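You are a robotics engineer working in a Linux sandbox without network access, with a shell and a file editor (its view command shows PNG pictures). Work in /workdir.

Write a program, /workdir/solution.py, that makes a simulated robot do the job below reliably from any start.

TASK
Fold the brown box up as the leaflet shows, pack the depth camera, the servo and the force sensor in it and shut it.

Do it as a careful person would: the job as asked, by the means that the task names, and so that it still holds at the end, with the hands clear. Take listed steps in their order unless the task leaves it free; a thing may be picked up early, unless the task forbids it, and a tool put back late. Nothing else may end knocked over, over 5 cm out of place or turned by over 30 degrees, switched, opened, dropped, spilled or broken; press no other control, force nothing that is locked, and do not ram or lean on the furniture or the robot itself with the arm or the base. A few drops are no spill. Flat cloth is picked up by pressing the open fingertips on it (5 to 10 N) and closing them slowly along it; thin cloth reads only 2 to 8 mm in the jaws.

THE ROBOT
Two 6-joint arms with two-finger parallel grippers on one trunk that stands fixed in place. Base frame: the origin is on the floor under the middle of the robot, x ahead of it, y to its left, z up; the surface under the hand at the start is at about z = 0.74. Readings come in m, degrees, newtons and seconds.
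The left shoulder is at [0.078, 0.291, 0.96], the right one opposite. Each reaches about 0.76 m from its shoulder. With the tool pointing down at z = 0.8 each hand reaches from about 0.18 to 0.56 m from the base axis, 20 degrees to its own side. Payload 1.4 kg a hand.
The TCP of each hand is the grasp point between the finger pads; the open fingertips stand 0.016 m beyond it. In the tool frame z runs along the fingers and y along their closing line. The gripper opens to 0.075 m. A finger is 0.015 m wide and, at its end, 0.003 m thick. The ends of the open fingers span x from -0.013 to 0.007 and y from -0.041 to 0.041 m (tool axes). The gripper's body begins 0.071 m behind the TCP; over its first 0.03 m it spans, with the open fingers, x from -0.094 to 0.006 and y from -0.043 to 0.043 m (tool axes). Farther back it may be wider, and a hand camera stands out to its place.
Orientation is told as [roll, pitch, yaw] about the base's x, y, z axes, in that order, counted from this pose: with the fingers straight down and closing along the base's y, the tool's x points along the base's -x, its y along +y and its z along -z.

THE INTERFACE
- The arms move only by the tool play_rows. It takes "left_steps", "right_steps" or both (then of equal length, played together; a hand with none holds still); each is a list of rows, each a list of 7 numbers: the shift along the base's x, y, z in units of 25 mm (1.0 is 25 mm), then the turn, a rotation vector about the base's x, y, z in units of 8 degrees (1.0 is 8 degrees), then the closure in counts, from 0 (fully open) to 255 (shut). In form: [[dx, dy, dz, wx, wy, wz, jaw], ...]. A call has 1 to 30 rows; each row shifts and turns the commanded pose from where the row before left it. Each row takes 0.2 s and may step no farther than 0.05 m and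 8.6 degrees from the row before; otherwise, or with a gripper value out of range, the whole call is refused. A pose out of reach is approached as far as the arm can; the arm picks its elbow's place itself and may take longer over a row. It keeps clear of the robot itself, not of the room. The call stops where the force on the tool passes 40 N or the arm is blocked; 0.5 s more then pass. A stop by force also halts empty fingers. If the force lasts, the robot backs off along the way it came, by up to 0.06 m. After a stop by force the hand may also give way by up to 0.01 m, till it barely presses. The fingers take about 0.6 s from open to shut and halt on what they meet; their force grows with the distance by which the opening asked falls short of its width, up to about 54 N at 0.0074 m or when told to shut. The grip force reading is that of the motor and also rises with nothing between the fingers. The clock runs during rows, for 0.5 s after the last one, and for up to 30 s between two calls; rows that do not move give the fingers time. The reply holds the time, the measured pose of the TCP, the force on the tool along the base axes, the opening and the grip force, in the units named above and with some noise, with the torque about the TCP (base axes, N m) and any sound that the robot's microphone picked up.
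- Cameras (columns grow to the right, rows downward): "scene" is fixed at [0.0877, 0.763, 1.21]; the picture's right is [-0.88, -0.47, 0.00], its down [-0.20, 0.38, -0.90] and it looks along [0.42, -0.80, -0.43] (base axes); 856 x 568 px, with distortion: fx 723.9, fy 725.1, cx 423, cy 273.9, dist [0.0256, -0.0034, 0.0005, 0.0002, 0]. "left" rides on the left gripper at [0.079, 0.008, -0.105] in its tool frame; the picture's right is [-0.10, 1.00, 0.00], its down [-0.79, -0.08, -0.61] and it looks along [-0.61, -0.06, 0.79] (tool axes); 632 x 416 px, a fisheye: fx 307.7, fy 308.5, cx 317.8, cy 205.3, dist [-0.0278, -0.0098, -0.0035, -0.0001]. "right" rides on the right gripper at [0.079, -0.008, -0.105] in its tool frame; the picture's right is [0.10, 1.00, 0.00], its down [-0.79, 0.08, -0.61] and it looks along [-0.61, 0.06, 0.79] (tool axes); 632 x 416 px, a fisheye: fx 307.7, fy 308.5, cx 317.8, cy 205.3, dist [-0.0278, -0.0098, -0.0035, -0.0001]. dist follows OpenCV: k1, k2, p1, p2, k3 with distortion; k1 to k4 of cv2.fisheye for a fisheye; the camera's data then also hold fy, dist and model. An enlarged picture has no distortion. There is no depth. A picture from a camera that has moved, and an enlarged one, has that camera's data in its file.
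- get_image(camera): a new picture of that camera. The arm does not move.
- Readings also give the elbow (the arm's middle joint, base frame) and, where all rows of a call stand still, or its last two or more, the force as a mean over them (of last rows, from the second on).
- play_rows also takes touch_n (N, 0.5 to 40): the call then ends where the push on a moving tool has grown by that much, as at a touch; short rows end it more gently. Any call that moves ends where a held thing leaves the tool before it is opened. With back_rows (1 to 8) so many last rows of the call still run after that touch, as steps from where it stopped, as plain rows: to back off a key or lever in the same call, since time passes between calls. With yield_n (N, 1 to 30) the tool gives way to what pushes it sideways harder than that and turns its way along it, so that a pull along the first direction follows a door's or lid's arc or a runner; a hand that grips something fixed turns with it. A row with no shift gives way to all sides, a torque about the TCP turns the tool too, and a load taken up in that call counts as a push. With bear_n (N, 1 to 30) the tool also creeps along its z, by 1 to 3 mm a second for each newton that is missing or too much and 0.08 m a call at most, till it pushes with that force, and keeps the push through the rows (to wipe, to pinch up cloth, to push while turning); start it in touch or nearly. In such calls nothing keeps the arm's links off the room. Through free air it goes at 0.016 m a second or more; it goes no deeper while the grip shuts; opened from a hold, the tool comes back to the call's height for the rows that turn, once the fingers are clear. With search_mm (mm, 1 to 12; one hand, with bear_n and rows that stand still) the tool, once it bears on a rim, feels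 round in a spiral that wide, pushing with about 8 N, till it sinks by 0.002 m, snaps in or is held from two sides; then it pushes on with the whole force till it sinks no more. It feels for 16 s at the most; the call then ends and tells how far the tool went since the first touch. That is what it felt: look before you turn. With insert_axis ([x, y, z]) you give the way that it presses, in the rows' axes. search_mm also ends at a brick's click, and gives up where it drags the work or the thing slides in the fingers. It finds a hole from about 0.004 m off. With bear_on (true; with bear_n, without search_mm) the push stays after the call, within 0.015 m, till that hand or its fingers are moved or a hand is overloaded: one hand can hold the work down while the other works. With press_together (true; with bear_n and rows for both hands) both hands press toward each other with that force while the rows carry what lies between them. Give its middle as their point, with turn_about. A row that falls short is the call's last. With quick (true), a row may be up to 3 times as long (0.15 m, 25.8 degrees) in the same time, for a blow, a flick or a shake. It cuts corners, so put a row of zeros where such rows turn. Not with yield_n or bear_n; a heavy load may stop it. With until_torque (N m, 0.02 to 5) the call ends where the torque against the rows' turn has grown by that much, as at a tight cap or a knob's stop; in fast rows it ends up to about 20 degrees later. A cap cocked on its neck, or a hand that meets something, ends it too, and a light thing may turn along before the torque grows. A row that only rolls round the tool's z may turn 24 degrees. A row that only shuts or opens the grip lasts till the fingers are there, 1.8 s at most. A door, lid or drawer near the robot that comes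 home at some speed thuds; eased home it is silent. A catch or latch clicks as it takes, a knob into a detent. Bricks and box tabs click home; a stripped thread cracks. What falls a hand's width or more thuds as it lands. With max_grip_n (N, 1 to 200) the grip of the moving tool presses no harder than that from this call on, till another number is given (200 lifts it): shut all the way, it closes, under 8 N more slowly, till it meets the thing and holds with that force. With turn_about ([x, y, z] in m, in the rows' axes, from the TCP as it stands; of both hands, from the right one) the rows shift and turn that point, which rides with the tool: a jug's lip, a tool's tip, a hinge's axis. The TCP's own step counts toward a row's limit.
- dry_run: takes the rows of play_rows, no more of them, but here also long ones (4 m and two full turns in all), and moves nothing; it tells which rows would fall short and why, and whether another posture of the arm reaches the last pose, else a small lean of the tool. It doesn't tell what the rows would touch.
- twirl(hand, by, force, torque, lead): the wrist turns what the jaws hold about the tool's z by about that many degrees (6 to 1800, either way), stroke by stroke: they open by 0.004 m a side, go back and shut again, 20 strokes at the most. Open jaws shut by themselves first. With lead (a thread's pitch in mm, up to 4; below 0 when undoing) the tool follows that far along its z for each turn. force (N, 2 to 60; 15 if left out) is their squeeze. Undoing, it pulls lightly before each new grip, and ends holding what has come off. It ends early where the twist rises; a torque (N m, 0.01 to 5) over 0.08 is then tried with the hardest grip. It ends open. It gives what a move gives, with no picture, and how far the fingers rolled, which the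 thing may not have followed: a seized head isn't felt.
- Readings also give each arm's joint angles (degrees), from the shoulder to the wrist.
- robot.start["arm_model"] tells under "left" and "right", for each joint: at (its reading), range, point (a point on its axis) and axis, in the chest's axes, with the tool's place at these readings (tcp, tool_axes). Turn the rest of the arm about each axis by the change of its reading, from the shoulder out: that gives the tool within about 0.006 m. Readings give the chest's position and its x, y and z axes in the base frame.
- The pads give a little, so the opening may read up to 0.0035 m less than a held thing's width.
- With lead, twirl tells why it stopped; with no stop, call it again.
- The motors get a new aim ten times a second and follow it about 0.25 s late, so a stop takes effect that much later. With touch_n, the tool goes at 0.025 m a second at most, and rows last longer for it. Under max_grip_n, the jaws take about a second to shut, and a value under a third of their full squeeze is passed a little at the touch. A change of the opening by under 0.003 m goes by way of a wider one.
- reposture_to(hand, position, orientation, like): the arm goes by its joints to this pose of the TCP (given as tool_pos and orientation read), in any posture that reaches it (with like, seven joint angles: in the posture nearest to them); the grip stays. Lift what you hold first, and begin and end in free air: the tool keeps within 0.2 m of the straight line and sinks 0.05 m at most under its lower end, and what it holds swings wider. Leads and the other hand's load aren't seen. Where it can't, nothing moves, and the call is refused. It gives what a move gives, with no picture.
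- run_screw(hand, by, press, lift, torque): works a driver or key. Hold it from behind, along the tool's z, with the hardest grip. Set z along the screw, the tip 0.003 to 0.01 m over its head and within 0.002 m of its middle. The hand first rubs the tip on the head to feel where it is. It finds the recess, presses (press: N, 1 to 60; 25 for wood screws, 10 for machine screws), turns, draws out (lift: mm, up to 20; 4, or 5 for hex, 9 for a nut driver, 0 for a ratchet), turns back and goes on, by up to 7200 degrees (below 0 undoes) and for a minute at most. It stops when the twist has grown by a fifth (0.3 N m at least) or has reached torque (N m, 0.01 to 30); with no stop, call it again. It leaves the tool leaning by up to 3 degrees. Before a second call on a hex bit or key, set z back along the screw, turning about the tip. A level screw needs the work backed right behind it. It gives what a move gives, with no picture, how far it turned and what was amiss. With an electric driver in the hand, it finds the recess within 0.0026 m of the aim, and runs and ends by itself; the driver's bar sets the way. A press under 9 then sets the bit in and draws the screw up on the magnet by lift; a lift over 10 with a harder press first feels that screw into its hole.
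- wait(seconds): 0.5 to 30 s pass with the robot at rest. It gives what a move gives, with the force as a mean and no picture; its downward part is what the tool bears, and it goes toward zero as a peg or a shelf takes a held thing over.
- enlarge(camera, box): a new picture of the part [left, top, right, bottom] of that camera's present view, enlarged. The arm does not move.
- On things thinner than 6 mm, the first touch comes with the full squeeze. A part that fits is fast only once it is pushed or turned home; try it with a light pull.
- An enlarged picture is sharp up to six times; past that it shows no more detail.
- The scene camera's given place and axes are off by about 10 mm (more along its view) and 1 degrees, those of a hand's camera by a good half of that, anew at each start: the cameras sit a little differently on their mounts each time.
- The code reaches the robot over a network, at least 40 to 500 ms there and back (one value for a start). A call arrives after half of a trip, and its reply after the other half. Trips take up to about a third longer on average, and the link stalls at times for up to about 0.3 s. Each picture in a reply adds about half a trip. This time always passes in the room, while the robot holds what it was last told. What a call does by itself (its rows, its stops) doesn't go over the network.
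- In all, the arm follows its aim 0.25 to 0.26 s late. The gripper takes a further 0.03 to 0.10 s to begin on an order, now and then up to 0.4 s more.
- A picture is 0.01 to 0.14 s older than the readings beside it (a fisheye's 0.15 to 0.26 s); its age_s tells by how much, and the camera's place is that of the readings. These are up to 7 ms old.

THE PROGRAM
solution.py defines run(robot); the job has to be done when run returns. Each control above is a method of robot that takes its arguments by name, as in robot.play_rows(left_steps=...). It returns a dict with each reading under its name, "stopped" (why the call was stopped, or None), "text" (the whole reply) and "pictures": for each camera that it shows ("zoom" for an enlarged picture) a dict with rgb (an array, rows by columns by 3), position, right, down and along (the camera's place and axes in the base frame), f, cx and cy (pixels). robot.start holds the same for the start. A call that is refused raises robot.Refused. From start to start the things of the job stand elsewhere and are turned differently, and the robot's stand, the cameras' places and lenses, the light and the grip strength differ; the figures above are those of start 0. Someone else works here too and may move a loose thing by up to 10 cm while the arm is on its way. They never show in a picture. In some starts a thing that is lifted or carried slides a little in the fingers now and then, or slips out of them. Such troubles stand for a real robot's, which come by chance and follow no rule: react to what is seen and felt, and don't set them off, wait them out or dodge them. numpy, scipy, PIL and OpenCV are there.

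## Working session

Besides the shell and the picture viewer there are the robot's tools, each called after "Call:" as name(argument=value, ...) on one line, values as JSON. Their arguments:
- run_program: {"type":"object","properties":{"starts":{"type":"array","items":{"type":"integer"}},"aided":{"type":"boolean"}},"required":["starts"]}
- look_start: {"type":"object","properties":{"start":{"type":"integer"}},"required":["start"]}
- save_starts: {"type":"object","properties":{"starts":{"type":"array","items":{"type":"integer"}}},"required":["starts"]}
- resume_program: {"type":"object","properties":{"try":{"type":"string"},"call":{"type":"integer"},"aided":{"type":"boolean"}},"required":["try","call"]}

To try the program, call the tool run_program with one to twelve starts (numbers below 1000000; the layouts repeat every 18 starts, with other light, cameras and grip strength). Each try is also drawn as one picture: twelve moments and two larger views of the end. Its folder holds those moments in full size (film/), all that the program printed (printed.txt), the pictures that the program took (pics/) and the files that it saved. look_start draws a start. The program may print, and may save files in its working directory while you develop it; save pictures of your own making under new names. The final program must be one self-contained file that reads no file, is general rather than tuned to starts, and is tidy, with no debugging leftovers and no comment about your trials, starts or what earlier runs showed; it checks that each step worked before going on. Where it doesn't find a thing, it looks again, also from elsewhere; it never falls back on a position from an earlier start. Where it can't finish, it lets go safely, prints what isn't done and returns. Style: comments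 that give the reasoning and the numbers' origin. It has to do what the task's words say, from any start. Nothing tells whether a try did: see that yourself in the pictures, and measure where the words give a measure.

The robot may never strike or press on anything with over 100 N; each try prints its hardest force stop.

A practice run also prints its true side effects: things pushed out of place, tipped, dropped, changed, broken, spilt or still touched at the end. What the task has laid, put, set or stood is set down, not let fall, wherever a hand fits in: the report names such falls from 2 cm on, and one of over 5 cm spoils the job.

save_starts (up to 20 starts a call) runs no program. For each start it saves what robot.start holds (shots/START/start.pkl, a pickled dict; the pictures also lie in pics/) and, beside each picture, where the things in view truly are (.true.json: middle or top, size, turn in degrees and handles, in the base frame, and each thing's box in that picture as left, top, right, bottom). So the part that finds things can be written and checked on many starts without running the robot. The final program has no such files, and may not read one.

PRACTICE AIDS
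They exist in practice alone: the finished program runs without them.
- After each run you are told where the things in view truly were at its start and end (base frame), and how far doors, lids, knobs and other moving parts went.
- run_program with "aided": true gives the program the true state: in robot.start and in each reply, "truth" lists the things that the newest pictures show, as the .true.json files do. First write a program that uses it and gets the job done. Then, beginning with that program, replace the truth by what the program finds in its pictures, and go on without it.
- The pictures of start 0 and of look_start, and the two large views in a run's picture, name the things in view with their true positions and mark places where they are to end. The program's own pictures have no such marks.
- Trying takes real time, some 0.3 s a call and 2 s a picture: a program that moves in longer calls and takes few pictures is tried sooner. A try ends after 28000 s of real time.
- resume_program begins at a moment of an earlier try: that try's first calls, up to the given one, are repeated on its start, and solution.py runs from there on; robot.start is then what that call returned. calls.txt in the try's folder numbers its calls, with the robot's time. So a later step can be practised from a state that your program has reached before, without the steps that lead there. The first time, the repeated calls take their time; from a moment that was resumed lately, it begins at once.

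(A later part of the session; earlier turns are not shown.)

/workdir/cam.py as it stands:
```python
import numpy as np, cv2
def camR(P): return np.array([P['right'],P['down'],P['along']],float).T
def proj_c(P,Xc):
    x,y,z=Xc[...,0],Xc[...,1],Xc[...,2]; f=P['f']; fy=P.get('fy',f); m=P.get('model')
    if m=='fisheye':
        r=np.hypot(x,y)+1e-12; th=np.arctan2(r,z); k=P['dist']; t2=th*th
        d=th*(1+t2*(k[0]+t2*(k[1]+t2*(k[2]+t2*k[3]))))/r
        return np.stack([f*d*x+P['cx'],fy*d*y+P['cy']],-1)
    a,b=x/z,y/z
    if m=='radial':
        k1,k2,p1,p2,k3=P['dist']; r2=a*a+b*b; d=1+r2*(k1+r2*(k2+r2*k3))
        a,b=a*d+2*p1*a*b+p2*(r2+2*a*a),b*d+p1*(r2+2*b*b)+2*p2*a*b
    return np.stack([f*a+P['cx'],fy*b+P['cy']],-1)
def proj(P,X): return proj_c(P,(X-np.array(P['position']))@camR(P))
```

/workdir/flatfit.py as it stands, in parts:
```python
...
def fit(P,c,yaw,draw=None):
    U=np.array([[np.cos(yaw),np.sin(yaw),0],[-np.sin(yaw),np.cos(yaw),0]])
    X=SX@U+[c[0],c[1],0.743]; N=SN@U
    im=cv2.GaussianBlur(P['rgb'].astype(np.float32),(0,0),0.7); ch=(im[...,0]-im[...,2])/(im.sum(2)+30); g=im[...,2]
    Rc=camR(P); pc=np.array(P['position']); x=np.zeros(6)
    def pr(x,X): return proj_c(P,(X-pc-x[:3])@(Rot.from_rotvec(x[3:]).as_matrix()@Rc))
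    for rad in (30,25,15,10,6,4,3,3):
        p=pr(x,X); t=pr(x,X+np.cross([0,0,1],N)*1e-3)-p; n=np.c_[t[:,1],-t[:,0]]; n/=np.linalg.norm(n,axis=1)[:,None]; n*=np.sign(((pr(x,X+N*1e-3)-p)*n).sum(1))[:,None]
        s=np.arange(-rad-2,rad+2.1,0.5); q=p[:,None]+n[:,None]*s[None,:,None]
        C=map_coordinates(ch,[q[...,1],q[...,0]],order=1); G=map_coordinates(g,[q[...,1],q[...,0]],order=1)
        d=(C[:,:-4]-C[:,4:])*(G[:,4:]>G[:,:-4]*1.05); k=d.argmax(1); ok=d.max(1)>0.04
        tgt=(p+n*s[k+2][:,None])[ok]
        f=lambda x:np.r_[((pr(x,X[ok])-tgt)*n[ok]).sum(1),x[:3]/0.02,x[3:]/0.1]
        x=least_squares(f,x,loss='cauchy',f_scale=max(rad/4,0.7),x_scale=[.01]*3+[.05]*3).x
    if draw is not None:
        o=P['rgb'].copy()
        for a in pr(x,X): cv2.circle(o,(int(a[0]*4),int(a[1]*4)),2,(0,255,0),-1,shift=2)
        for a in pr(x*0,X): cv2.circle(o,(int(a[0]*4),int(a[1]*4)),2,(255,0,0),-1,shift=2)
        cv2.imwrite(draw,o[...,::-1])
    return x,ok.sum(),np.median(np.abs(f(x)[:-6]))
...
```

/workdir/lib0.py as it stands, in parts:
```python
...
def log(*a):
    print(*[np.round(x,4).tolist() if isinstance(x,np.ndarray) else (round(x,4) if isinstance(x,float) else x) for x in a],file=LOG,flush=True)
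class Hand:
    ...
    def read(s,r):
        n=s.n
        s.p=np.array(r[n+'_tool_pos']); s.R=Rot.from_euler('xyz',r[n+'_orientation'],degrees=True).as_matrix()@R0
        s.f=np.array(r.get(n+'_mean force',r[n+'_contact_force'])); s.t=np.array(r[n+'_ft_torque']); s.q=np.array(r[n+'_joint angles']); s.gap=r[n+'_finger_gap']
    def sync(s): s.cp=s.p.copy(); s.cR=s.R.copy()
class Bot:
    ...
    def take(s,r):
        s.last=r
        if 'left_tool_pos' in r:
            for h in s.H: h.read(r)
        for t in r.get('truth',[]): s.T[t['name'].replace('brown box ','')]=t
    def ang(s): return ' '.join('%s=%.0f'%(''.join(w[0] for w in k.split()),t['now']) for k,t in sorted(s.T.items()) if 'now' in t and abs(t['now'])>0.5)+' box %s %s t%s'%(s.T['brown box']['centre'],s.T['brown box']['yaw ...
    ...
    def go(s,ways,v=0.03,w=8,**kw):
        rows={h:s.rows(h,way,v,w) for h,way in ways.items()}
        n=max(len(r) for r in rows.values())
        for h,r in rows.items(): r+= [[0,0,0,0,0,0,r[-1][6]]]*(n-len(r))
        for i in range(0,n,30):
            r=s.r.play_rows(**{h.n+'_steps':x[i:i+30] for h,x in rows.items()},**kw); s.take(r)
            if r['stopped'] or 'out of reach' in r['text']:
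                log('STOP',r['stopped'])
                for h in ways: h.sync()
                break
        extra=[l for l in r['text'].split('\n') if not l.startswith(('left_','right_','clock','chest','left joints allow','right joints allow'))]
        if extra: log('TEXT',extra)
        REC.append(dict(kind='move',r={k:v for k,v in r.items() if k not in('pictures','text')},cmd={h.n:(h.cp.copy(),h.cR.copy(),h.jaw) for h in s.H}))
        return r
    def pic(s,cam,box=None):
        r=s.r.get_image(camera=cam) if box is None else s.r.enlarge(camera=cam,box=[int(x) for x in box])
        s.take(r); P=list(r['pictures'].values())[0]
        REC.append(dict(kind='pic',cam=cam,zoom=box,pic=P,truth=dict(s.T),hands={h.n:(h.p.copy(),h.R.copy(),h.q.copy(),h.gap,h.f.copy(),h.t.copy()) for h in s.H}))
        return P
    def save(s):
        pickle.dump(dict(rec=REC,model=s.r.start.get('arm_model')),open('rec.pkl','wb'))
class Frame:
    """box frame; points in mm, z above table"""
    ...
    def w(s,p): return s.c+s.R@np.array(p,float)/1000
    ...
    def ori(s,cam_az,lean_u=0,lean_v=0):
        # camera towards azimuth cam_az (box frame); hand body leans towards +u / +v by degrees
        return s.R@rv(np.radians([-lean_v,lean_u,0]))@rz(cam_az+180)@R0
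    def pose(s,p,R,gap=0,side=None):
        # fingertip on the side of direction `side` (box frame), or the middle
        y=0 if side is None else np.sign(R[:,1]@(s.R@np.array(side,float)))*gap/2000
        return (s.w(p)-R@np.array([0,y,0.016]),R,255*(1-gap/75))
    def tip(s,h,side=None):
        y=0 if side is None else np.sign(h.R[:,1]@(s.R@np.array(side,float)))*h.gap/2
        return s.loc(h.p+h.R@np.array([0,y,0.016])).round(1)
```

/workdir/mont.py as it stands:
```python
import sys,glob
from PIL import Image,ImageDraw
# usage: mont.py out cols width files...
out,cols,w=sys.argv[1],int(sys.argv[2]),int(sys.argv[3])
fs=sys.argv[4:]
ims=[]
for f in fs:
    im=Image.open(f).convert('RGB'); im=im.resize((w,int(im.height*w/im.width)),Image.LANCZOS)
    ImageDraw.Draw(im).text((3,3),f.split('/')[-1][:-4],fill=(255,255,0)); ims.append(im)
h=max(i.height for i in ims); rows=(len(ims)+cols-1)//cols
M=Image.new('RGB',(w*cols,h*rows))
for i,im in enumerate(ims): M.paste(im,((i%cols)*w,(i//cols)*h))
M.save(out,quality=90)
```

View /workdir/v/a.jpg

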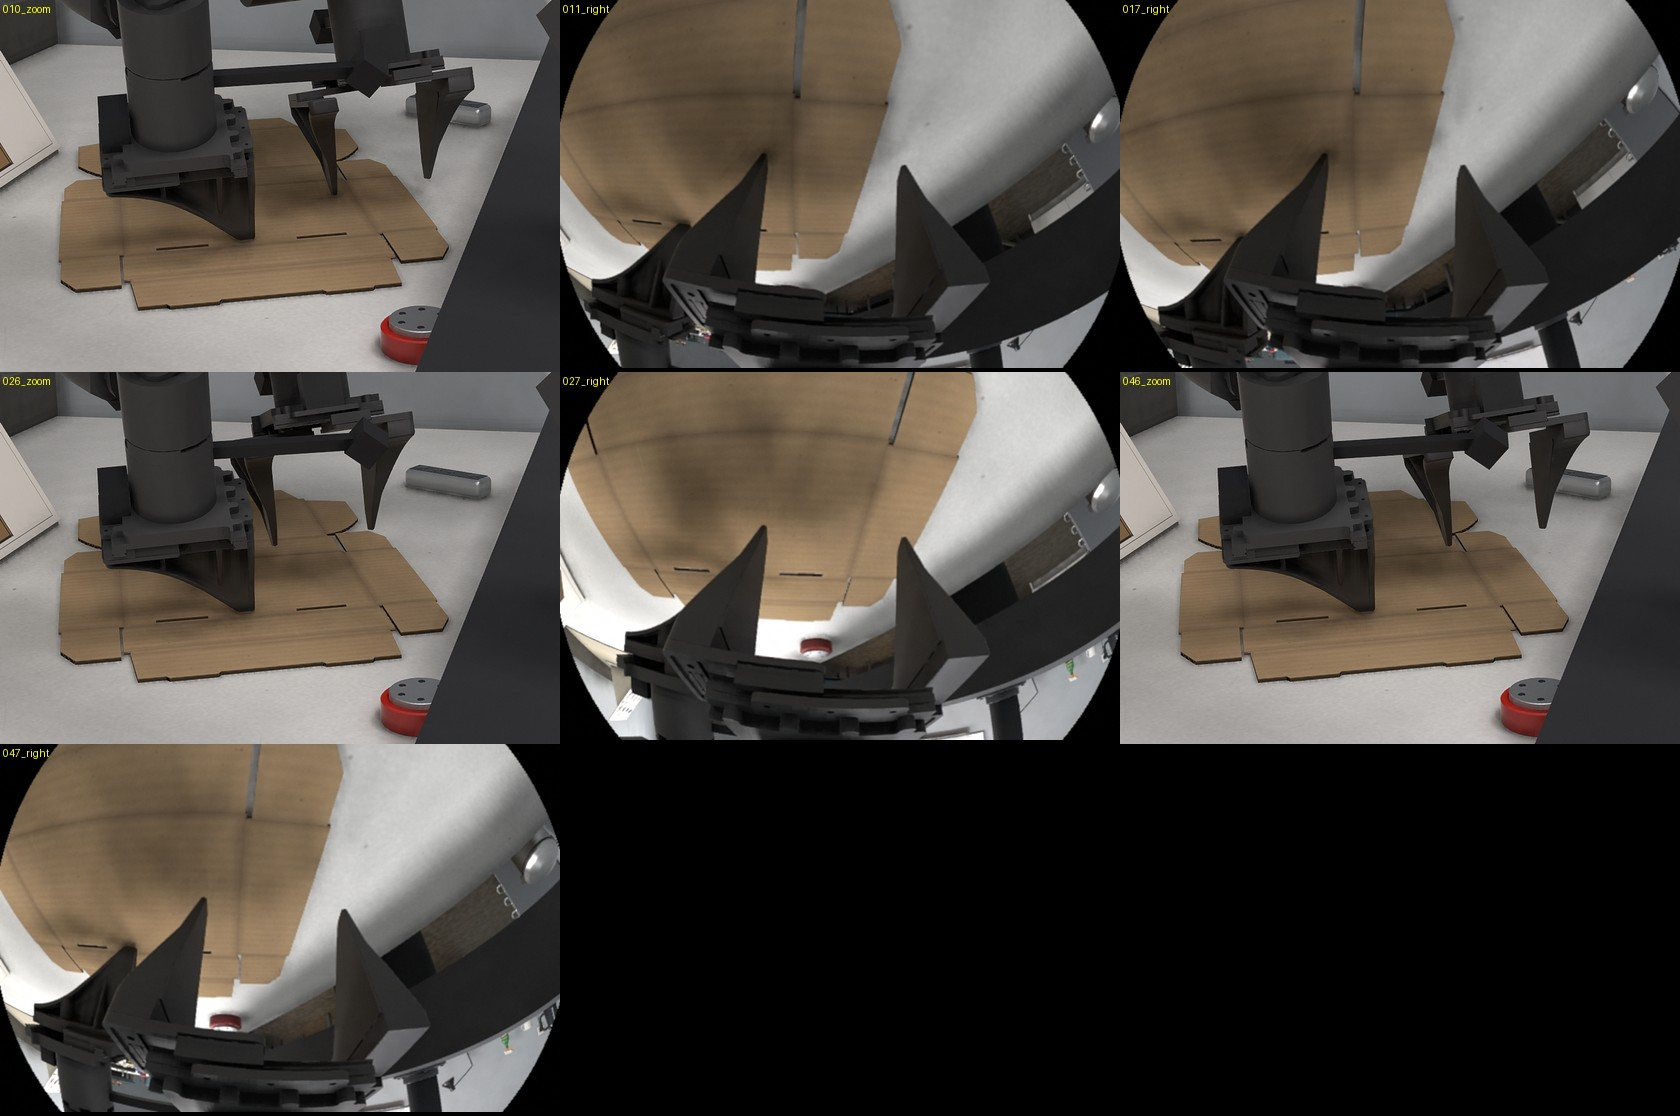

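```bash
cd /workdir; cat > kin.py <<'E'
import numpy as np, pickle
from scipy.spatial.transform import Rotation as Rot
R0=np.diag([-1.,1,-1])
def rv(v):
    v=np.asarray(v,float); a=np.sqrt(v@v)
    if a<1e-12: return np.eye(3)
    x,y,z=v/a; K=np.array([[0,-z,y],[z,0,-x],[-y,x,0]]); return np.eye(3)+np.sin(a)*K+(1-np.cos(a))*K@K
def logR(R): return Rot.from_matrix(R).as_rotvec()
I=[0,1,3,4,5,6]
class Kin:
    def __init__(s,m,chest=(0,0,0.96)):
        s.at=np.radians(m['at'])[I]; s.lim=np.radians(m['range'])[I]; s.pt=np.array(m['point'])[I]+chest; s.ax=np.array(m['axis'])[I]; s.ax/=np.linalg.norm(s.ax,axis=1)[:,None]
        s.tcp=np.array(m['tcp'])+chest; s.R=Rot.from_matrix(np.array(m['tool_axes']).T).as_matrix()
    def fk(s,q):
        R=np.eye(3);t=np.zeros(3);A=[];Pt=[]
        for i in range(6):
            A.append(R@s.ax[i]);Pt.append(R@s.pt[i]+t)
            Q=rv(s.ax[i]*(q[i]-s.at[i])); t=t+R@(s.pt[i]-Q@s.pt[i]); R=R@Q
        p=R@s.tcp+t;A=np.array(A);s.Pt=np.array(Pt)
        return p,R@s.R,np.r_[np.cross(A,p-s.Pt).T,A.T]
    def ik(s,p,R,q):
        q=q.copy()
        for k in range(40):
            p1,R1,J=s.fk(q); e=np.r_[p-p1,logR(R@R1.T)]
            if np.abs(e).max()<1e-6: break
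            W=np.array([1,1,1,.2,.2,.2]);Jw=J*W[:,None]
            d=np.linalg.solve(Jw.T@Jw+1e-5*np.eye(6),Jw.T@(e*W)); q+=d*min(1,0.4/np.abs(d).max())
        return q,np.abs(e).max()
M=pickle.load(open('/workdir/shots/0/start.pkl','rb'))['arm_model']
K={n:Kin(M[n]) for n in M}
E
python3 - <<'E'
from kin import *
np.set_printoptions(precision=2,suppress=True,linewidth=200)
D=pickle.load(open('runs/005_start6/rec.pkl','rb'))
Kk={n:Kin(D['model'][n]) for n in K}
X=[];Y=[]
for i,r in enumerate([r for r in D['rec'] if r['kind']=='move']):
    n='right';a=r['r'];q=np.radians(a[n+'_joint angles'])[I];p,R,J=Kk[n].fk(q)
    Rm=Rot.from_euler('xyz',a[n+'_orientation'],degrees=True).as_matrix()@R0
    qm,_=Kk[n].ik(np.array(a[n+'_tool_pos']),Rm,q)
    qc,e=Kk[n].ik(*r['cmd'][n][:2],q)
    tau=-J.T@np.r_[a[n+'_contact_force'],a[n+'_ft_torque']]
    if i<22: print((p-a[n+'_tool_pos'])*1000,np.degrees(qc-qm),tau)
    if i>7: X.append(qc-qm);Y.append(tau)
X=np.array(X);Y=np.array(Y)
for j in range(6): print(j,np.polyfit(X[:,j],Y[:,j],1))
E
```

```text
[-0.41  0.06 -0.33] [ 0.28  0.42 -0.01 -0.81 -0.44 -1.57] [ 0.23  0.32  0.18 -0.11 -0.17 -0.08]
[ 0.11 -0.13 -0.19] [ 0.26  0.36  0.02 -0.47 -0.39 -0.38] [ 0.01  0.37  0.1  -0.13 -0.01 -0.01]
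[0.25 0.41 0.12] [ 0.24  0.7   0.08 -1.37 -0.38 -0.38] [ 0.06  0.5  -0.06 -0.39 -0.02 -0.08]
[ 0.01 -0.06  0.2 ] [ 0.23  1.05  0.29 -1.73 -0.42 -0.45] [-0.23  4.53  1.33 -0.85  0.05 -0.08]
[0.19 0.18 0.02] [ 0.23  1.53  0.61 -2.95 -0.44 -0.35] [-0.17  8.16  3.59 -0.59 -0.04  0.03]
[ 0.35 -0.18  0.28] [ 0.28  1.96  0.53 -3.87 -0.4  -0.45] [-0.43  9.61  3.32 -1.4   0.08 -0.11]
[-0.27 -0.07 -0.26] [0. 0. 0. 0. 0. 0.] [-0.05  4.99  2.71 -0.02 -0.05  0.06]
[-0.09 -0.07  0.04] [ 0.03  0.23  0.06 -2.69 -0.44 -0.75] [-0.23  7.13  2.5  -1.13  0.03 -0.15]
[0.32 0.11 0.34] [-0.17  0.16  0.14 -4.76 -0.31 -1.13] [-0.88  7.48  2.45 -1.45  0.3  -0.15]
[-0.03  0.4   0.06] [-0.06  0.36 -0.14 -6.39  0.25 -1.38] [-0.98  7.55  2.14 -1.91  0.39 -0.18]
[-0.1   0.21 -0.03] [-0.22  0.4  -0.31 -7.99  0.56 -1.75] [-1.17  6.37  0.84 -2.47  0.52 -0.3 ]
[0.5  0.28 0.41] [ 0.04 -0.64 -0.34 -3.84  0.63 -1.22] [ 0.06  2.72  1.45 -0.16  0.   -0.05]
[-0.14  0.02 -0.13] [-0.04 -1.04 -0.59 -0.58  0.43 -0.7 ] [ 0.31 -0.82 -0.19  0.26 -0.14 -0.02]
[-0.35 -0.06  0.04] [-0.06 -1.14 -0.59  1.04  0.37 -0.53] [-0.05 -1.03 -0.54  0.14  0.06  0.  ]
[0.17 0.19 0.04] [-0.06 -0.95 -0.75  1.05  0.38 -0.64] [ 0.05 -0.71 -0.22  0.25  0.04 -0.01]
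[0.49 0.35 0.2 ] [-0.13 -0.89 -0.49  0.82  0.36 -0.64] [-0.14 -0.76 -0.59 -0.05  0.12 -0.03]
[ 0.35 -0.03  0.49] [-0.12 -0.53 -0.69  1.02  0.37 -0.52] [-0.06 -0.41 -1.17 -0.76  0.1  -0.17]
[-0.25 -0.33 -0.36] [-0.13 -0.49 -0.6   0.9   0.37 -0.54] [-0.61 -0.43 -1.59 -1.12  0.36 -0.24]
[-0.36 -0.29 -0.14] [-0.14 -0.54 -0.42 -0.03  0.33 -0.54] [-0.35  0.53  0.27 -0.11  0.24 -0.06]
[0.19 0.3  0.15] [ 0.14 -0.89 -0.32 -0.26  0.27  0.53] [ 0.41  0.12  1.18  0.93 -0.26  0.19]
[-0.36 -0.1  -0.39] [-0.08 -0.26 -0.71  0.94  0.33 -0.44] [-0.13 -0.42 -1.56 -1.12  0.1  -0.27]
[ 0.1  -0.16 -0.21] [ 0.13 -1.02 -0.41 -0.17  0.27  0.66] [ 0.1   0.11  1.22  0.93 -0.03  0.2 ]
0 [159.16  -0.07]
1 [202.47   2.76]
2 [198.77   2.01]
3 [10.95 -0.22]
4 [4.63 0.07]
5 [11.5   0.03]
```

```bash
cd /workdir; python3 - <<'E'
s=open('kin.py').read()
k=s[s.index('I=[0'):s.index('M=pickle')]
open('lib0.py','a').write(k)
s=open('lib0.py').read().replace("'chest','left joints","'chest','stops so far','stopped in','left joints")
open('lib0.py','w').write(s)
s=open('flatfit.py').read()
s=s.replace("tgt=(p+n*s[k+2][:,None])[ok]","""w=np.clip(G[:,3:-1]-G[:,1:-3],0,None)**2*(np.abs(np.arange(d.shape[1])[None]-k[:,None])<=3)+1e-9
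        so=(w*s[2:-2]).sum(1)/w.sum(1) if rad<7 else s[k+2]
        tgt=(p+n*so[:,None])[ok]""")
open('flatfit.py','w').write(s)
E
cat > e3.py <<'E'
def run(robot):
    b=Bot(robot); L,R=b.L,b.Rt; F=Frame(b)
    K=Kin(robot.start['arm_model']['left'])
    o=F.ori(0)
    b.go({R:[([0.3,-0.4,0.98],R0)]})
    b.go({L:[F.pose([20,0,130],o,75)]})
    q0,_=K.ik(L.cp,L.cR,np.radians(L.q)[I])
    def way(j,d):
        q=q0.copy(); q[j]+=np.radians(d); return K.fk(q)[:2]
    b.pic('left')
    for j in range(6):
        A=(4,4,4,8,8,12)[j]
        for s in (1,-1):
            b.go({L:[way(j,s*A/2),way(j,s*A),way(j,s*A),way(j,s*A/2),way(j,0)]},v=0.01,w=3); b.pic('left')
    for d in (1,2,3,4,6,8): b.go({L:[way(5,-d)]}); b.pic('left')
    for d in (1,2,3,4,6): b.go({L:[way(3,-d)]}); b.pic('left')
    def st(t): log(t,F.tip(L),L.f,np.degrees(logR(L.R@o.T)).round(1))
    b.go({L:[F.pose([0,0,30],o)]}); st(30)
    for k in range(2): b.take(robot.wait(seconds=2)); st('w')
    for z in (20,16,14,12,10,8,6,4,2):
        b.go({L:[F.pose([0,0,z],o)]}); st(z)
        if L.f[2]>15: break
    for k in range(3): b.take(robot.wait(seconds=2)); st('w')
    for k in range(2): b.go({L:[(None,)]}); st('still')
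    for z in range(z+2,24,2):
        b.go({L:[F.pose([0,0,z],o)]}); st(z)
    r=b.go({L:[F.pose([0,0,-10],o)]},v=0.005,touch_n=4); st('touch'); log(r['text'][-500:])
    b.take(robot.wait(seconds=2)); st('w')
    r=b.go({L:[(None,)]*5},bear_n=10,bear_on=True); st('bear')
    b.take(robot.wait(seconds=2)); st('w')
    b.go({L:[(L.cp+[0,0,0.02],)]}); st('up20')
    b.save()
E
cat lib0.py e3.py > solution.py
```

```text
(no output)
```

Call:
run_program(starts=[6], aided=true)

```text
start 6: the program ran to its end; ended at 102 s after 81 calls; force stops 0; side effects: none; picture: runs/006_start6/film.png
truly, at the start (base frame, m): brown box middle [0.382, -0.057, 0.741], turned -156.0 degrees; depth camera middle [0.273, -0.378, 0.75], turned -25.0 degrees; brown box inside top [0.382, -0.059, 0.743], turned -156.0 degrees; servo middle [0.338, 0.31, 0.75], turned -15.0 degrees; force sensor middle [0.208, 0.145, 0.749], turned -21.0 degrees; brown box right back ear middle [0.316, -0.188, 0.741], turned to 0.0 degrees (shut 90.0, open 0.0); brown box right lid wing middle [0.362, -0.265, 0.741], turned to 0.0 degrees (shut 90.0, open 0.0); brown box back wall middle [0.42, -0.141, 0.741], turned to -0.0 degrees (shut 90.0, open 0.0); brown box right side middle [0.278, -0.105, 0.741], turned to 0.0 degrees (shut 90.0, open 0.0); brown box lid middle [0.455, -0.22, 0.741], turned to -0.0 degrees (shut 90.0, open 0.0); brown box inner wall middle [0.323, 0.073, 0.741], turned to 0.0 degrees (shut 90.0, open 0.0); brown box lid flap middle [0.489, -0.295, 0.741], turned to 0.0 degrees (shut 90.0, open 0.0); brown box wall top middle [0.333, 0.05, 0.741], turned to -0.0 degrees (shut 90.0, open 0.0); brown box front wall middle [0.344, 0.026, 0.741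], turned to -0.0 degrees (shut 90.0, open 0.0); brown box right front ear middle [0.239, -0.019, 0.741], turned to -0.0 degrees (shut 90.0, open 0.0); brown box left back ear middle [0.523, -0.094, 0.741], turned to 0.0 degrees (shut 90.0, open 0.0)
truly, at the end (base frame, m): brown box middle [0.382, -0.057, 0.741], turned -156.0 degrees; depth camera middle [0.273, -0.378, 0.75], turned -25.0 degrees; brown box inside top [0.382, -0.059, 0.743], turned -156.0 degrees; servo middle [0.338, 0.31, 0.75], turned -15.0 degrees; force sensor middle [0.208, 0.145, 0.749], turned -21.0 degrees; brown box front wall middle [0.344, 0.026, 0.742], turned to 0.0 degrees (shut 90.0, open 0.0); brown box back wall middle [0.42, -0.141, 0.742], turned to 0.0 degrees (shut 90.0, open 0.0); brown box left side middle [0.486, -0.01, 0.742], turned to 0.0 degrees (shut 90.0, open 0.0); brown box wall top middle [0.333, 0.05, 0.742], turned to -0.0 degrees (shut 90.0, open 0.0); brown box right side middle [0.278, -0.105, 0.742], turned to 0.0 degrees (shut 90.0, open 0.0); brown box inner wall middle [0.323, 0.073, 0.742], turned to -0.0 degrees (shut 90.0, open 0.0); brown box left front ear middle [0.447, 0.075, 0.742], turned to 0.0 degrees (shut 90.0, open 0.0); brown box left back ear middle [0.523, -0.094, 0.742], turned to 0.0 degrees (shut 90.0, open 0.0); brown box right front ear middle [0.239, -0.019, 0.742], turned to 0.0 degrees (shut 90.0, open 0.0); brown box right back ear middle [0.316, -0.188, 0.742], turned to 0.0 degrees (shut 90.0, open 0.0); brown box lid middle [0.455, -0.22, 0.742], turned to -0.0 degrees (shut 90.0, open 0.0)
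truly, parts that move: brown box right back ear turns from 90 (shut) to 0 (open) degrees: 0 at the start, 0 to 0 on the way, 0 at the end; brown box right lid wing turns from 90 (shut) to 0 (open) degrees: 0 at the start, 0 to 0 on the way, 0 at the end; brown box back wall turns from 90 (shut) to 0 (open) degrees: -0 at the start, -0 to -0 on the way, 0 at the end; brown box right side turns from 90 (shut) to 0 (open) degrees: 0 at the start, 0 to 0 on the way, 0 at the end; brown box lid turns from 90 (shut) to 0 (open) degrees: -0 at the start, -0 to -0 on the way, -0 at the end; brown box inner wall turns from 90 (shut) to 0 (open) degrees: 0 at the start, 0 to 0 on the way, -0 at the end; brown box lid flap turns from 90 (shut) to 0 (open) degrees: 0 at the start, 0 to 0 on the way, 0 at the end; brown box wall top turns from 90 (shut) to 0 (open) degrees: -0 at the start, -0 to -0 on the way, -0 at the end
```

```bash
cd /workdir; cat runs/006*/log.txt; python3 - <<'E'
from kin import *
from flatfit import fit
np.set_printoptions(precision=2,suppress=True,linewidth=200)
D=pickle.load(open('runs/006_start6/rec.pkl','rb'))
Kk=Kin(D['model']['left'])
for r in D['rec']:
    if r['kind']=='move': m=r; continue
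    P=r['pic']; x,n,e=fit(P,[0.382,-0.057],np.radians(-155.6))
    p,R,q=r['hands']['left'][:3]; pc=np.array(P['position']);q=np.radians(q)[I]
    qm,_=Kk.ik(p,R,q); Q=rv(x[3:]); qt,_=Kk.ik(pc+x[:3]+Q@(p-pc),Q@R,q); qc,_=Kk.ik(*m['cmd']['left'][:2],q)
    tau=-Kk.fk(qm)[2].T@np.r_[r['hands']['left'][4],r['hands']['left'][5]]
    print('%.2f'%e,'true-read',np.degrees(qt-qm),'cmd-read',np.degrees(qc-qm),tau)
E
```

```text
30 [0.3, -1.3, 32.9] [-0.5, 0.8, 1.6] [0.1, 0.3, 0.7]
w [-0.3, -0.3, 32.0] [-3.85, 3.37, 1.4] [-0.0, 0.1, 0.6]
w [-0.3, -0.3, 31.8] [-3.56, 2.55, 1.21] [-0.0, 0.1, 0.6]
20 [0.3, -1.0, 23.5] [-1.6, 0.3, 0.9] [0.0, 0.1, 0.6]
16 [0.4, -0.6, 18.4] [-3.7, 4.0, 2.0] [0.0, 0.1, 0.6]
14 [0.4, 0.2, 17.0] [-0.6, 1.1, 1.9] [-0.1, 0.1, 0.5]
12 [0.4, -0.1, 14.8] [-0.5, -0.2, 2.5] [-0.1, 0.1, 0.5]
10 [0.8, -0.5, 11.6] [-5.8, 4.8, 0.3] [0.1, 0.1, 0.5]
8 [0.7, 0.1, 10.6] [-1.4, 0.5, 2.0] [-0.1, 0.1, 0.5]
6 [1.2, 0.8, 8.7] [-1.4, 1.6, 1.9] [-0.1, 0.1, 0.4]
4 [1.0, 0.3, 6.8] [-0.5, 0.9, 2.0] [-0.1, -0.0, 0.5]
2 [0.7, 0.3, 6.4] [0.3, -0.4, 4.9] [-0.1, -0.0, 0.5]
w [0.8, 0.4, 6.4] [0.24, 0.15, 5.63] [-0.2, 0.0, 0.5]
w [0.8, 0.4, 6.4] [0.11, 0.29, 5.71] [-0.2, 0.0, 0.5]
w [1.0, 0.4, 6.4] [0.16, 0.18, 5.74] [-0.2, 0.0, 0.5]
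still [1.0, 0.4, 6.4] [0.24, 0.57, 5.81] [-0.2, 0.0, 0.5]
still [1.0, 0.4, 6.4] [0.57, 0.12, 5.58] [-0.2, 0.0, 0.5]
4 [1.1, 0.5, 6.7] [-1.0, -0.9, 3.3] [-0.2, 0.0, 0.4]
6 [0.6, 0.8, 7.2] [-4.8, 4.7, 1.0] [-0.2, 0.0, 0.5]
8 [0.8, 0.9, 7.7] [-3.7, 4.9, -0.2] [-0.2, 0.0, 0.5]
10 [1.5, 0.3, 8.7] [-2.5, 2.4, -1.0] [-0.2, 0.1, 0.4]
12 [0.6, 1.4, 10.7] [-2.8, 1.9, -1.9] [-0.2, 0.0, 0.4]
14 [1.1, 0.8, 11.3] [2.4, -2.7, -1.7] [-0.2, 0.1, 0.4]
16 [0.7, 1.3, 13.4] [1.1, -1.7, -1.9] [-0.2, 0.1, 0.4]
18 [1.2, 0.3, 14.4] [-0.4, -0.4, -3.3] [0.1, 0.4, 0.4]
20 [1.1, 0.3, 16.8] [1.4, -1.6, -2.1] [-0.0, 0.3, 0.4]
22 [1.2, 0.2, 18.1] [2.7, -2.4, -2.3] [-0.0, 0.3, 0.4]
STOP stopped in row 2 (left hand): the force on the tool changed by as much as was asked; the commanded pose now lies on the row's line, as far along as the tool got
touch [1.4, 0.0, 17.4] [-2.6, 2.3, -0.5] [0.1, 0.4, 0.5]
orque: [-0.02, 0.01, -0.03]
right_finger_gap: 0.0751
right_finger_force: 0.1
right_joint angles: [-19.2, 6.2, 0.0, 98.0, 75.6, 90.2, -18.8]
right_elbow: [0.107, -0.3164, 1.2189]
left joints allow a turn about the tool's z of: [190.0, -50.0]
chest position: [-0.0, -0.0, 0.96]
chest axes: [[1.0, 0.0, 0.0], [0.0, 1.0, 0.0], [0.0, 0.0, 1.0]]
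stopped in row 2 (left hand): the force on the tool changed by as much as was asked; the commanded pose now lies on the row's line, as far along as the tool got
w [2.7, -1.2, 16.2] [4.49, -3.98, -1.35] [0.2, 0.4, 0.3]
bear [2.1, 0.1, 5.4] [1.59, -1.05, 3.98] [-0.3, 0.3, 0.3]
w [2.4, 0.1, 5.1] [4.29, -2.41, 12.43] [-0.3, 0.4, 0.3]
up20 [1.8, 1.1, 11.9] [2.2, -0.9, -2.5] [-0.2, 0.1, 0.2]
0.22 true-read [-1.19  4.25 -5.16  2.82  0.92 -2.39] cmd-read [-0.05  1.23 -2.45  2.28  0.31  0.95] [-0.28 -0.98 -1.68 -1.44 -0.03  0.29]
0.21 true-read [-0.87  4.56 -5.7   3.6   0.98 -2.01] cmd-read [-0.19  0.22 -0.65  0.26  0.15  0.31] [-0.64 -1.34 -1.61 -1.12  0.06  0.24]
0.27 true-read [-1.26  4.12 -5.18  3.12  0.92 -2.08] cmd-read [ 0.   -0.16  0.65 -0.24  0.2   0.2 ] [ 0.26  0.04 -0.45 -0.62 -0.12  0.15]
0.20 true-read [-1.11  4.69 -5.73  3.72  1.01 -1.99] cmd-read [ 0.01 -0.1  -0.47  0.31  0.12  0.21] [ 0.43  0.66  1.66  1.68 -0.04 -0.28]
0.26 true-read [-1.16  4.34 -5.51  3.4   0.96 -2.  ] cmd-read [-0.05  0.12  0.14  0.25  0.09  0.25] [-0.89 -1.07 -2.18 -2.08  0.16  0.35]
0.24 true-read [-1.11  4.4  -5.42  3.39  0.97 -1.99] cmd-read [-0.01  0.19 -0.15  0.24  0.11  0.29] [-0.36 -1.07 -1.66 -1.41 -0.01  0.27]
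0.21 true-read [-1.18  4.69 -6.14  3.82  0.94 -2.  ] cmd-read [-0.04 -0.18  0.81 -0.03  0.12  0.26] [ 0.28  1.06  0.98  0.55  0.06 -0.07]
0.22 true-read [-1.14  4.48 -5.39  3.57  0.97 -1.98] cmd-read [-0.03  0.06 -0.59 -0.05  0.1   0.27] [ 0.42  0.47  1.95  2.17 -0.02 -0.32]
0.22 true-read [-1.13  4.58 -5.58  3.25  0.95 -2.02] cmd-read [-0.05  0.14 -0.66  1.02  0.09  0.25] [ 0.6   0.33  1.22  1.34 -0.1  -0.21]
0.24 true-read [-1.18  4.2  -5.21  3.22  1.18 -2.1 ] cmd-read [-0.01 -0.11  0.57 -0.17 -0.75  0.3 ] [-0.27 -1.09 -2.16 -2.04 -0.11  0.37]
0.18 true-read [-1.02  4.29 -5.36  3.36  0.85 -1.96] cmd-read [ 0.06  0.13 -0.09  0.08  0.8   0.25] [-0.49 -0.81 -1.73 -1.67  0.08  0.29]
0.19 true-read [-1.12  4.5  -5.76  3.59  0.93 -1.72] cmd-read [-0.01  0.16  0.11  0.11  0.13 -1.11] [ 0.1  -0.27 -0.87 -0.91 -0.07  0.17]
0.23 true-read [-1.05  4.55 -5.43  3.51  1.   -2.51] cmd-read [ 0.04  0.27 -1.23  0.44  0.22  1.14] [ 0.06 -0.3   0.26  0.57 -0.04 -0.02]
0.22 true-read [-1.09  4.42 -5.23  3.39  0.96 -1.99] cmd-read [ 0.    0.28 -1.12  0.45  0.17 -0.39] [ 0.    1.12  2.38  2.27  0.2  -0.46]
0.19 true-read [-1.04  4.58 -5.55  3.69  1.01 -1.7 ] cmd-read [ 0.    0.45 -1.51  0.67  0.17 -0.69] [ 0.81  1.06  2.37  2.3  -0.09 -0.44]
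0.25 true-read [-1.14  4.42 -5.57  3.42  0.91 -1.87] cmd-read [-0.08  0.37 -0.39  0.43  0.06 -0.68] [-0.48 -1.49 -2.1  -1.66  0.03  0.28]
0.24 true-read [-1.17  4.38 -5.51  3.36  0.89 -1.98] cmd-read [-0.07  0.19  0.13  0.    0.03 -0.77] [-0.08 -1.22 -2.37 -2.21 -0.13  0.33]
0.20 true-read [-1.1   4.59 -5.72  3.6   0.97 -1.85] cmd-read [-0.02  0.29 -0.64  0.17  0.14 -0.82] [ 0.26  0.69  1.35  1.26  0.05 -0.24]
0.20 true-read [-0.99  4.64 -6.02  3.65  0.99 -1.8 ] cmd-read [ 0.09 -0.01  0.5  -0.13  0.19 -0.71] [-0.33 -0.6  -1.05 -0.92  0.02  0.11]
0.21 true-read [-1.1   4.36 -5.5   3.56  0.94 -2.38] cmd-read [-0.08 -0.13  0.69 -0.62  0.06  1.13] [-0.38 -1.02 -2.01 -1.93  0.01  0.35]
0.24 true-read [-0.97  4.61 -5.86  3.89  1.03 -2.03] cmd-read [ 0.1  -0.03 -0.19 -0.24  0.17  0.61] [ 0.43  0.96  1.68  1.5  -0.01 -0.21]
0.24 true-read [-1.06  4.34 -5.44  3.67  0.93 -2.16] cmd-read [ 0.08 -0.09  0.38 -0.67  0.16  0.49] [ 0.14  0.59  0.81  0.63  0.01 -0.03]
0.24 true-read [-1.    4.42 -5.69  3.71  0.97 -2.11] cmd-read [ 0.11 -0.14  0.6  -0.77  0.14  0.44] [-0.22 -1.19 -2.24 -2.12 -0.07  0.42]
0.21 true-read [-1.    4.57 -5.7   3.77  0.88 -2.14] cmd-read [ 0.05  0.   -0.44 -0.24  0.11  0.32] [-0.06 -0.19  0.27  0.47 -0.01 -0.04]
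```

```bash
cd /workdir
cat > e2.py <<'E'
def run(robot):
    b=Bot(robot); L,R=b.L,b.Rt; F=Frame(b)
    Z=[200,200,540,426]
    oL=F.ori(0,0,-20)
    oR=F.ori(90,15,10); U=[1,0,0]
    b.go({L:[F.pose([-20,-50,30],oL)],R:[F.pose([152,30,30],oR,75,U)]})
    b.go({L:[(None,)]*10},bear_n=10,bear_on=True); L.sync()
    log('hold',F.tip(L),L.f)
    b.go({R:[(None,)]*12},bear_n=3); R.sync(); log(F.tip(R,U),R.f)
    z0=F.tip(R,U)[2]
    b.pic('right')
    for u in (140,135,130,125):
        b.go({R:[F.pose([u,30,z0-2],oR,75,U)]},v=0.005); log(u,F.tip(R,U),R.f,b.ang())
    b.pic('scene',Z); b.pic('right')
    u0=F.tip(R,U)[0]-45
    for du,z in ((35,5),(35,10),(33,15),(30,20),(25,25),(15,28),(5,28)):
        b.go({R:[F.pose([u0+du,30,z0+z],oR,75,U)]},v=0.005); log(du,z,F.tip(R,U),R.f,b.ang())
    b.pic('scene',Z); b.pic('right')
    for du in (10,0,-10,-20,-30,-40):
        b.go({R:[F.pose([u0+du,30,z0+22],oR,75,U)]},v=0.01); log('push',du,F.tip(R,U),R.f,b.ang())
        b.go({R:[F.pose([u0+45,30,z0+22],oR,75,U)]},v=0.01); log('back',F.tip(R,U),R.f,b.ang())
    for k in range(3):
        b.take(robot.wait(seconds=3)); log('wait',b.ang())
    b.pic('scene',Z)
    b.save()
E
cat lib0.py e2.py > solution.py
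```

```text
(no output)
```

Call:
run_program(starts=[6], aided=true)

```text
start 6: the program ran to its end; ended at 61 s after 35 calls; force stops 0; side effects: kit is still touched; picture: runs/007_start6/film.png
truly, at the start (base frame, m): brown box middle [0.382, -0.057, 0.741], turned -156.0 degrees; depth camera middle [0.273, -0.378, 0.75], turned -25.0 degrees; brown box inside top [0.382, -0.059, 0.743], turned -156.0 degrees; servo middle [0.338, 0.31, 0.75], turned -15.0 degrees; force sensor middle [0.208, 0.145, 0.749], turned -21.0 degrees; brown box right back ear middle [0.316, -0.188, 0.741], turned to 0.0 degrees (shut 90.0, open 0.0); brown box right lid wing middle [0.362, -0.265, 0.741], turned to 0.0 degrees (shut 90.0, open 0.0); brown box back wall middle [0.42, -0.141, 0.741], turned to -0.0 degrees (shut 90.0, open 0.0); brown box right side middle [0.278, -0.105, 0.741], turned to 0.0 degrees (shut 90.0, open 0.0); brown box lid middle [0.455, -0.22, 0.741], turned to -0.0 degrees (shut 90.0, open 0.0); brown box inner wall middle [0.323, 0.073, 0.741], turned to 0.0 degrees (shut 90.0, open 0.0); brown box lid flap middle [0.489, -0.295, 0.741], turned to 0.0 degrees (shut 90.0, open 0.0); brown box wall top middle [0.333, 0.05, 0.741], turned to -0.0 degrees (shut 90.0, open 0.0); brown box front wall middle [0.344, 0.026, 0.741], turned to -0.0 degrees (shut 90.0, open 0.0); brown box right front ear middle [0.239, -0.019, 0.741], turned to -0.0 degrees (shut 90.0, open 0.0); brown box left back ear middle [0.523, -0.094, 0.741], turned to 0.0 degrees (shut 90.0, open 0.0)
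truly, at the end (base frame, m): brown box middle [0.383, -0.062, 0.741], turned -156.0 degrees; depth camera middle [0.273, -0.378, 0.75], turned -25.0 degrees; brown box inside top [0.383, -0.064, 0.743], turned -156.0 degrees; servo middle [0.338, 0.31, 0.75], turned -15.0 degrees; force sensor middle [0.208, 0.145, 0.749], turned -21.0 degrees; brown box front wall middle [0.345, 0.022, 0.741], turned to 0.0 degrees (shut 90.0, open 0.0); brown box wall top middle [0.335, 0.045, 0.742], turned to -0.0 degrees (shut 90.0, open 0.0); brown box right side middle [0.278, -0.109, 0.742], turned to 0.0 degrees (shut 90.0, open 0.0); brown box inner wall middle [0.324, 0.068, 0.742], turned to -0.0 degrees (shut 90.0, open 0.0); brown box left front ear middle [0.448, 0.07, 0.742], turned to 0.0 degrees (shut 90.0, open 0.0); brown box right back ear middle [0.316, -0.192, 0.742], turned to 0.0 degrees (shut 90.0, open 0.0); brown box left side middle [0.487, -0.016, 0.741], turned to 0.0 degrees (shut 90.0, open 0.0); brown box back wall middle [0.42, -0.146, 0.741], turned to 0.0 degrees (shut 90.0, open 0.0); brown box right front ear middle [0.24, -0.023, 0.742], turned to 0.0 degrees (shut 90.0, open 0.0); brown box left back ear middle [0.524, -0.099, 0.742], turned to 0.0 degrees (shut 90.0, open 0.0); brown box right lid wing middle [0.362, -0.27, 0.742], turned to -0.0 degrees (shut 90.0, open 0.0)
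truly, parts that move: brown box right back ear turns from 90 (shut) to 0 (open) degrees: 0 at the start, 0 to 0 on the way, 0 at the end; brown box right lid wing turns from 90 (shut) to 0 (open) degrees: 0 at the start, 0 to 0 on the way, -0 at the end; brown box back wall turns from 90 (shut) to 0 (open) degrees: -0 at the start, -0 to -0 on the way, 0 at the end; brown box right side turns from 90 (shut) to 0 (open) degrees: 0 at the start, 0 to 0 on the way, 0 at the end; brown box lid turns from 90 (shut) to 0 (open) degrees: -0 at the start, -0 to -0 on the way, -0 at the end; brown box inner wall turns from 90 (shut) to 0 (open) degrees: 0 at the start, 0 to 0 on the way, -0 at the end; brown box lid flap turns from 90 (shut) to 0 (open) degrees: 0 at the start, 0 to 0 on the way, 0 at the end; brown box wall top turns from 90 (shut) to 0 (open) degrees: -0 at the start, -0 to -0 on the way, -0 at the end
```

```bash
cd /workdir; cat runs/007*/log.txt; python3 mont.py v/a.jpg 3 500 $(ls runs/007*/pics/*.png | tail -n +4)
```

```text
hold [-19.1, -43.7, 7.4] [-3.71, 4.16, 5.93]
[152.2, 30.1, 23.8] [-0.43, -0.93, 2.1]
140 [142.8, 29.9, 20.8] [-2.8, -1.2, 1.5]  box [0.382, -0.061, 0.741] -156.0 t0
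135 [135.7, 29.6, 21.2] [-2.5, -1.7, 0.7]  box [0.382, -0.061, 0.741] -156.0 t0
130 [129.1, 29.6, 21.4] [-3.5, -1.9, 1.3]  box [0.383, -0.061, 0.741] -156.0 t0
125 [122.5, 28.5, 21.3] [-3.7, -0.9, 1.0]  box [0.383, -0.061, 0.741] -156.0 t0
35 5 [108.0, 28.3, 27.4] [-3.7, -1.6, 1.5]  box [0.383, -0.061, 0.741] -156.0 t0
35 10 [109.6, 29.0, 30.7] [0.5, 0.1, -2.6]  box [0.383, -0.061, 0.741] -156.0 t0
33 15 [108.1, 29.3, 35.4] [-0.2, 1.5, -2.8]  box [0.383, -0.061, 0.741] -156.0 t0
30 20 [104.8, 29.3, 40.4] [0.1, 1.4, -3.0]  box [0.383, -0.061, 0.741] -156.0 t0
25 25 [100.4, 29.3, 45.3] [-0.6, 1.0, -2.7]  box [0.383, -0.061, 0.741] -156.0 t0
15 28 [89.6, 28.0, 51.1] [-3.1, -1.5, 0.1]  box [0.383, -0.061, 0.741] -156.0 t0
5 28 [80.0, 28.7, 51.0] [-2.4, -2.1, 1.1]  box [0.383, -0.061, 0.741] -156.0 t0
push 10 [88.3, 29.3, 45.8] [0.3, -0.8, 1.8]  box [0.383, -0.061, 0.741] -156.0 t0
back [122.9, 29.7, 44.2] [2.9, 0.7, -1.7]  box [0.383, -0.061, 0.741] -156.0 t0
push 0 [73.8, 29.0, 45.9] [-3.5, -1.7, 1.4]  box [0.383, -0.061, 0.741] -156.0 t0
back [123.5, 30.2, 44.4] [2.8, 1.1, -0.8]  box [0.383, -0.061, 0.741] -156.0 t0
push -10 [65.1, 28.7, 46.6] [-4.7, -1.8, 0.6]  box [0.383, -0.061, 0.741] -156.0 t0
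back [123.4, 29.0, 44.6] [3.6, 0.0, -1.9]  box [0.383, -0.061, 0.741] -156.0 t0
push -20 [53.5, 28.1, 45.4] [-4.4, -2.0, 1.5]  box [0.383, -0.061, 0.741] -156.0 t0
back [123.1, 29.1, 43.9] [3.3, 1.1, -0.6]  box [0.383, -0.062, 0.741] -156.0 t0
push -30 [43.7, 29.2, 46.3] [-4.0, -1.3, 1.1]  box [0.383, -0.062, 0.741] -156.0 t0
back [123.6, 28.7, 44.3] [3.1, 1.6, -0.2]  box [0.383, -0.062, 0.741] -156.0 t0
push -40 [34.3, 30.0, 45.9] [-4.2, -0.6, 0.9]  box [0.383, -0.062, 0.741] -156.0 t0
back [124.2, 29.3, 43.3] [3.6, 0.7, -1.2]  box [0.383, -0.062, 0.741] -156.0 t0
wait  box [0.383, -0.062, 0.741] -156.0 t0
wait  box [0.383, -0.062, 0.741] -156.0 t0
wait  box [0.383, -0.062, 0.741] -156.0 t0
```

View /workdir/v/a.jpg

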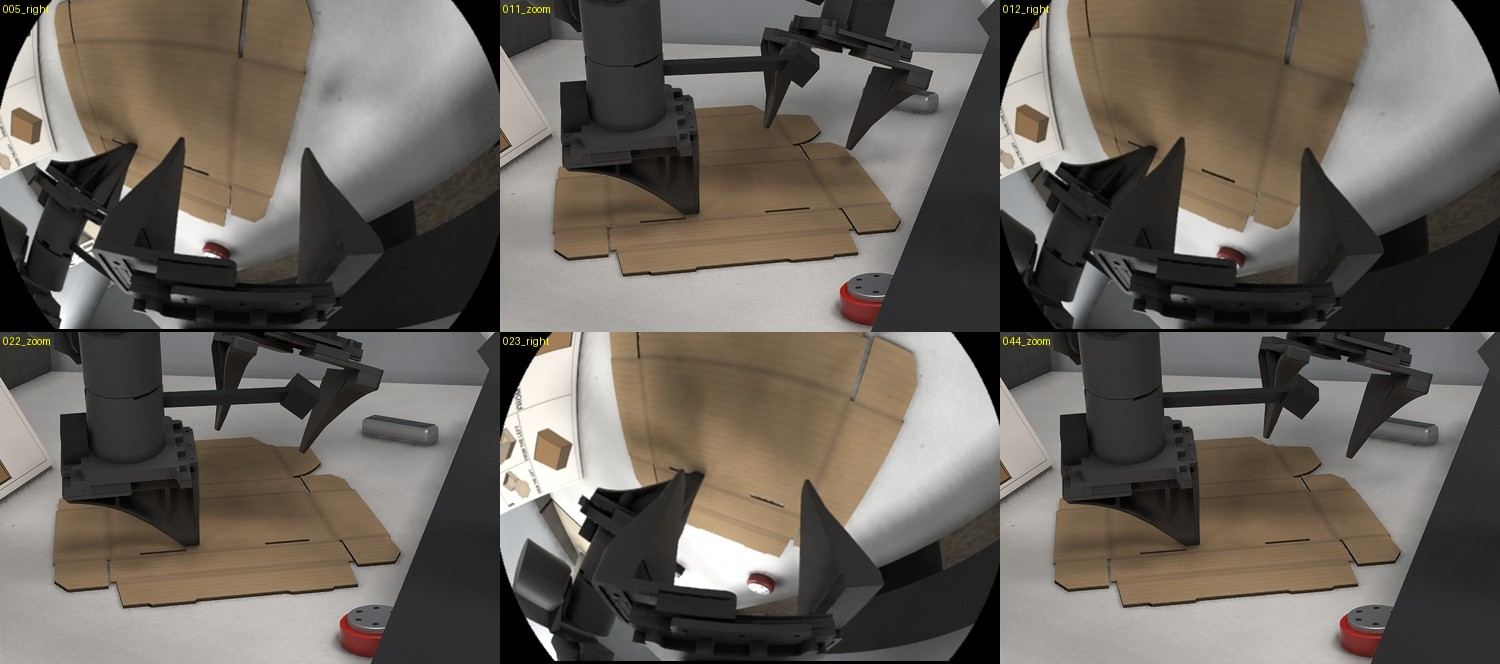

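```bash
cd /workdir; cat >> lib0.py <<'E'
def down(b,h,lag=0.005,step=0.003):
    for k in range(15):
        b.go({h:[(h.cp-[0,0,step],)]})
        if h.p[2]-h.cp[2]>lag and h.f[2]>3.5: break
E
cat > e2.py <<'E'
def run(robot):
    t0=time.time()
    b=Bot(robot); L,R=b.L,b.Rt; F=Frame(b)
    Z=[200,200,540,426]
    oL=F.ori(0,0,-20)
    oR=F.ori(90,15,10); U=[1,0,0]
    b.go({L:[F.pose([-20,-50,20],oL)],R:[F.pose([152,30,15],oR,75,U)]})
    down(b,L,0.008)
    log('hold',F.tip(L),L.f)
    down(b,R,0.003); log(F.tip(R,U),R.f)
    z0=F.tip(R,U)[2]
    for u in (140,135,130,125):
        b.go({R:[F.pose([u,30,z0-1.5],oR,75,U)]},v=0.005); log(u,F.tip(R,U),R.f,b.ang())
    b.pic('scene',Z); b.pic('right')
    u0=F.tip(R,U)[0]-45
    for du,z in ((35,5),(35,10),(33,15),(30,20),(25,25),(15,28),(5,28)):
        b.go({R:[F.pose([u0+du,30,z0+z],oR,75,U)]},v=0.005); log(du,z,F.tip(R,U),R.f,b.ang())
    b.pic('scene',Z); b.pic('right')
    if b.T['right side']['now']<10: return
    for du in (10,0,-10,-20,-30,-40):
        b.go({R:[F.pose([u0+du,30,z0+22],oR,75,U)]},v=0.01); log('push',du,F.tip(R,U),R.f,b.ang())
        b.go({R:[F.pose([u0+45,30,z0+22],oR,75,U)]},v=0.01); log('back',F.tip(R,U),R.f,b.ang())
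    for k in range(3):
        b.take(robot.wait(seconds=3)); log('wait',b.ang())
    b.pic('scene',Z)
    log(time.time()-t0)
E
cat lib0.py e2.py > solution.py
```

```text
(no output)
```

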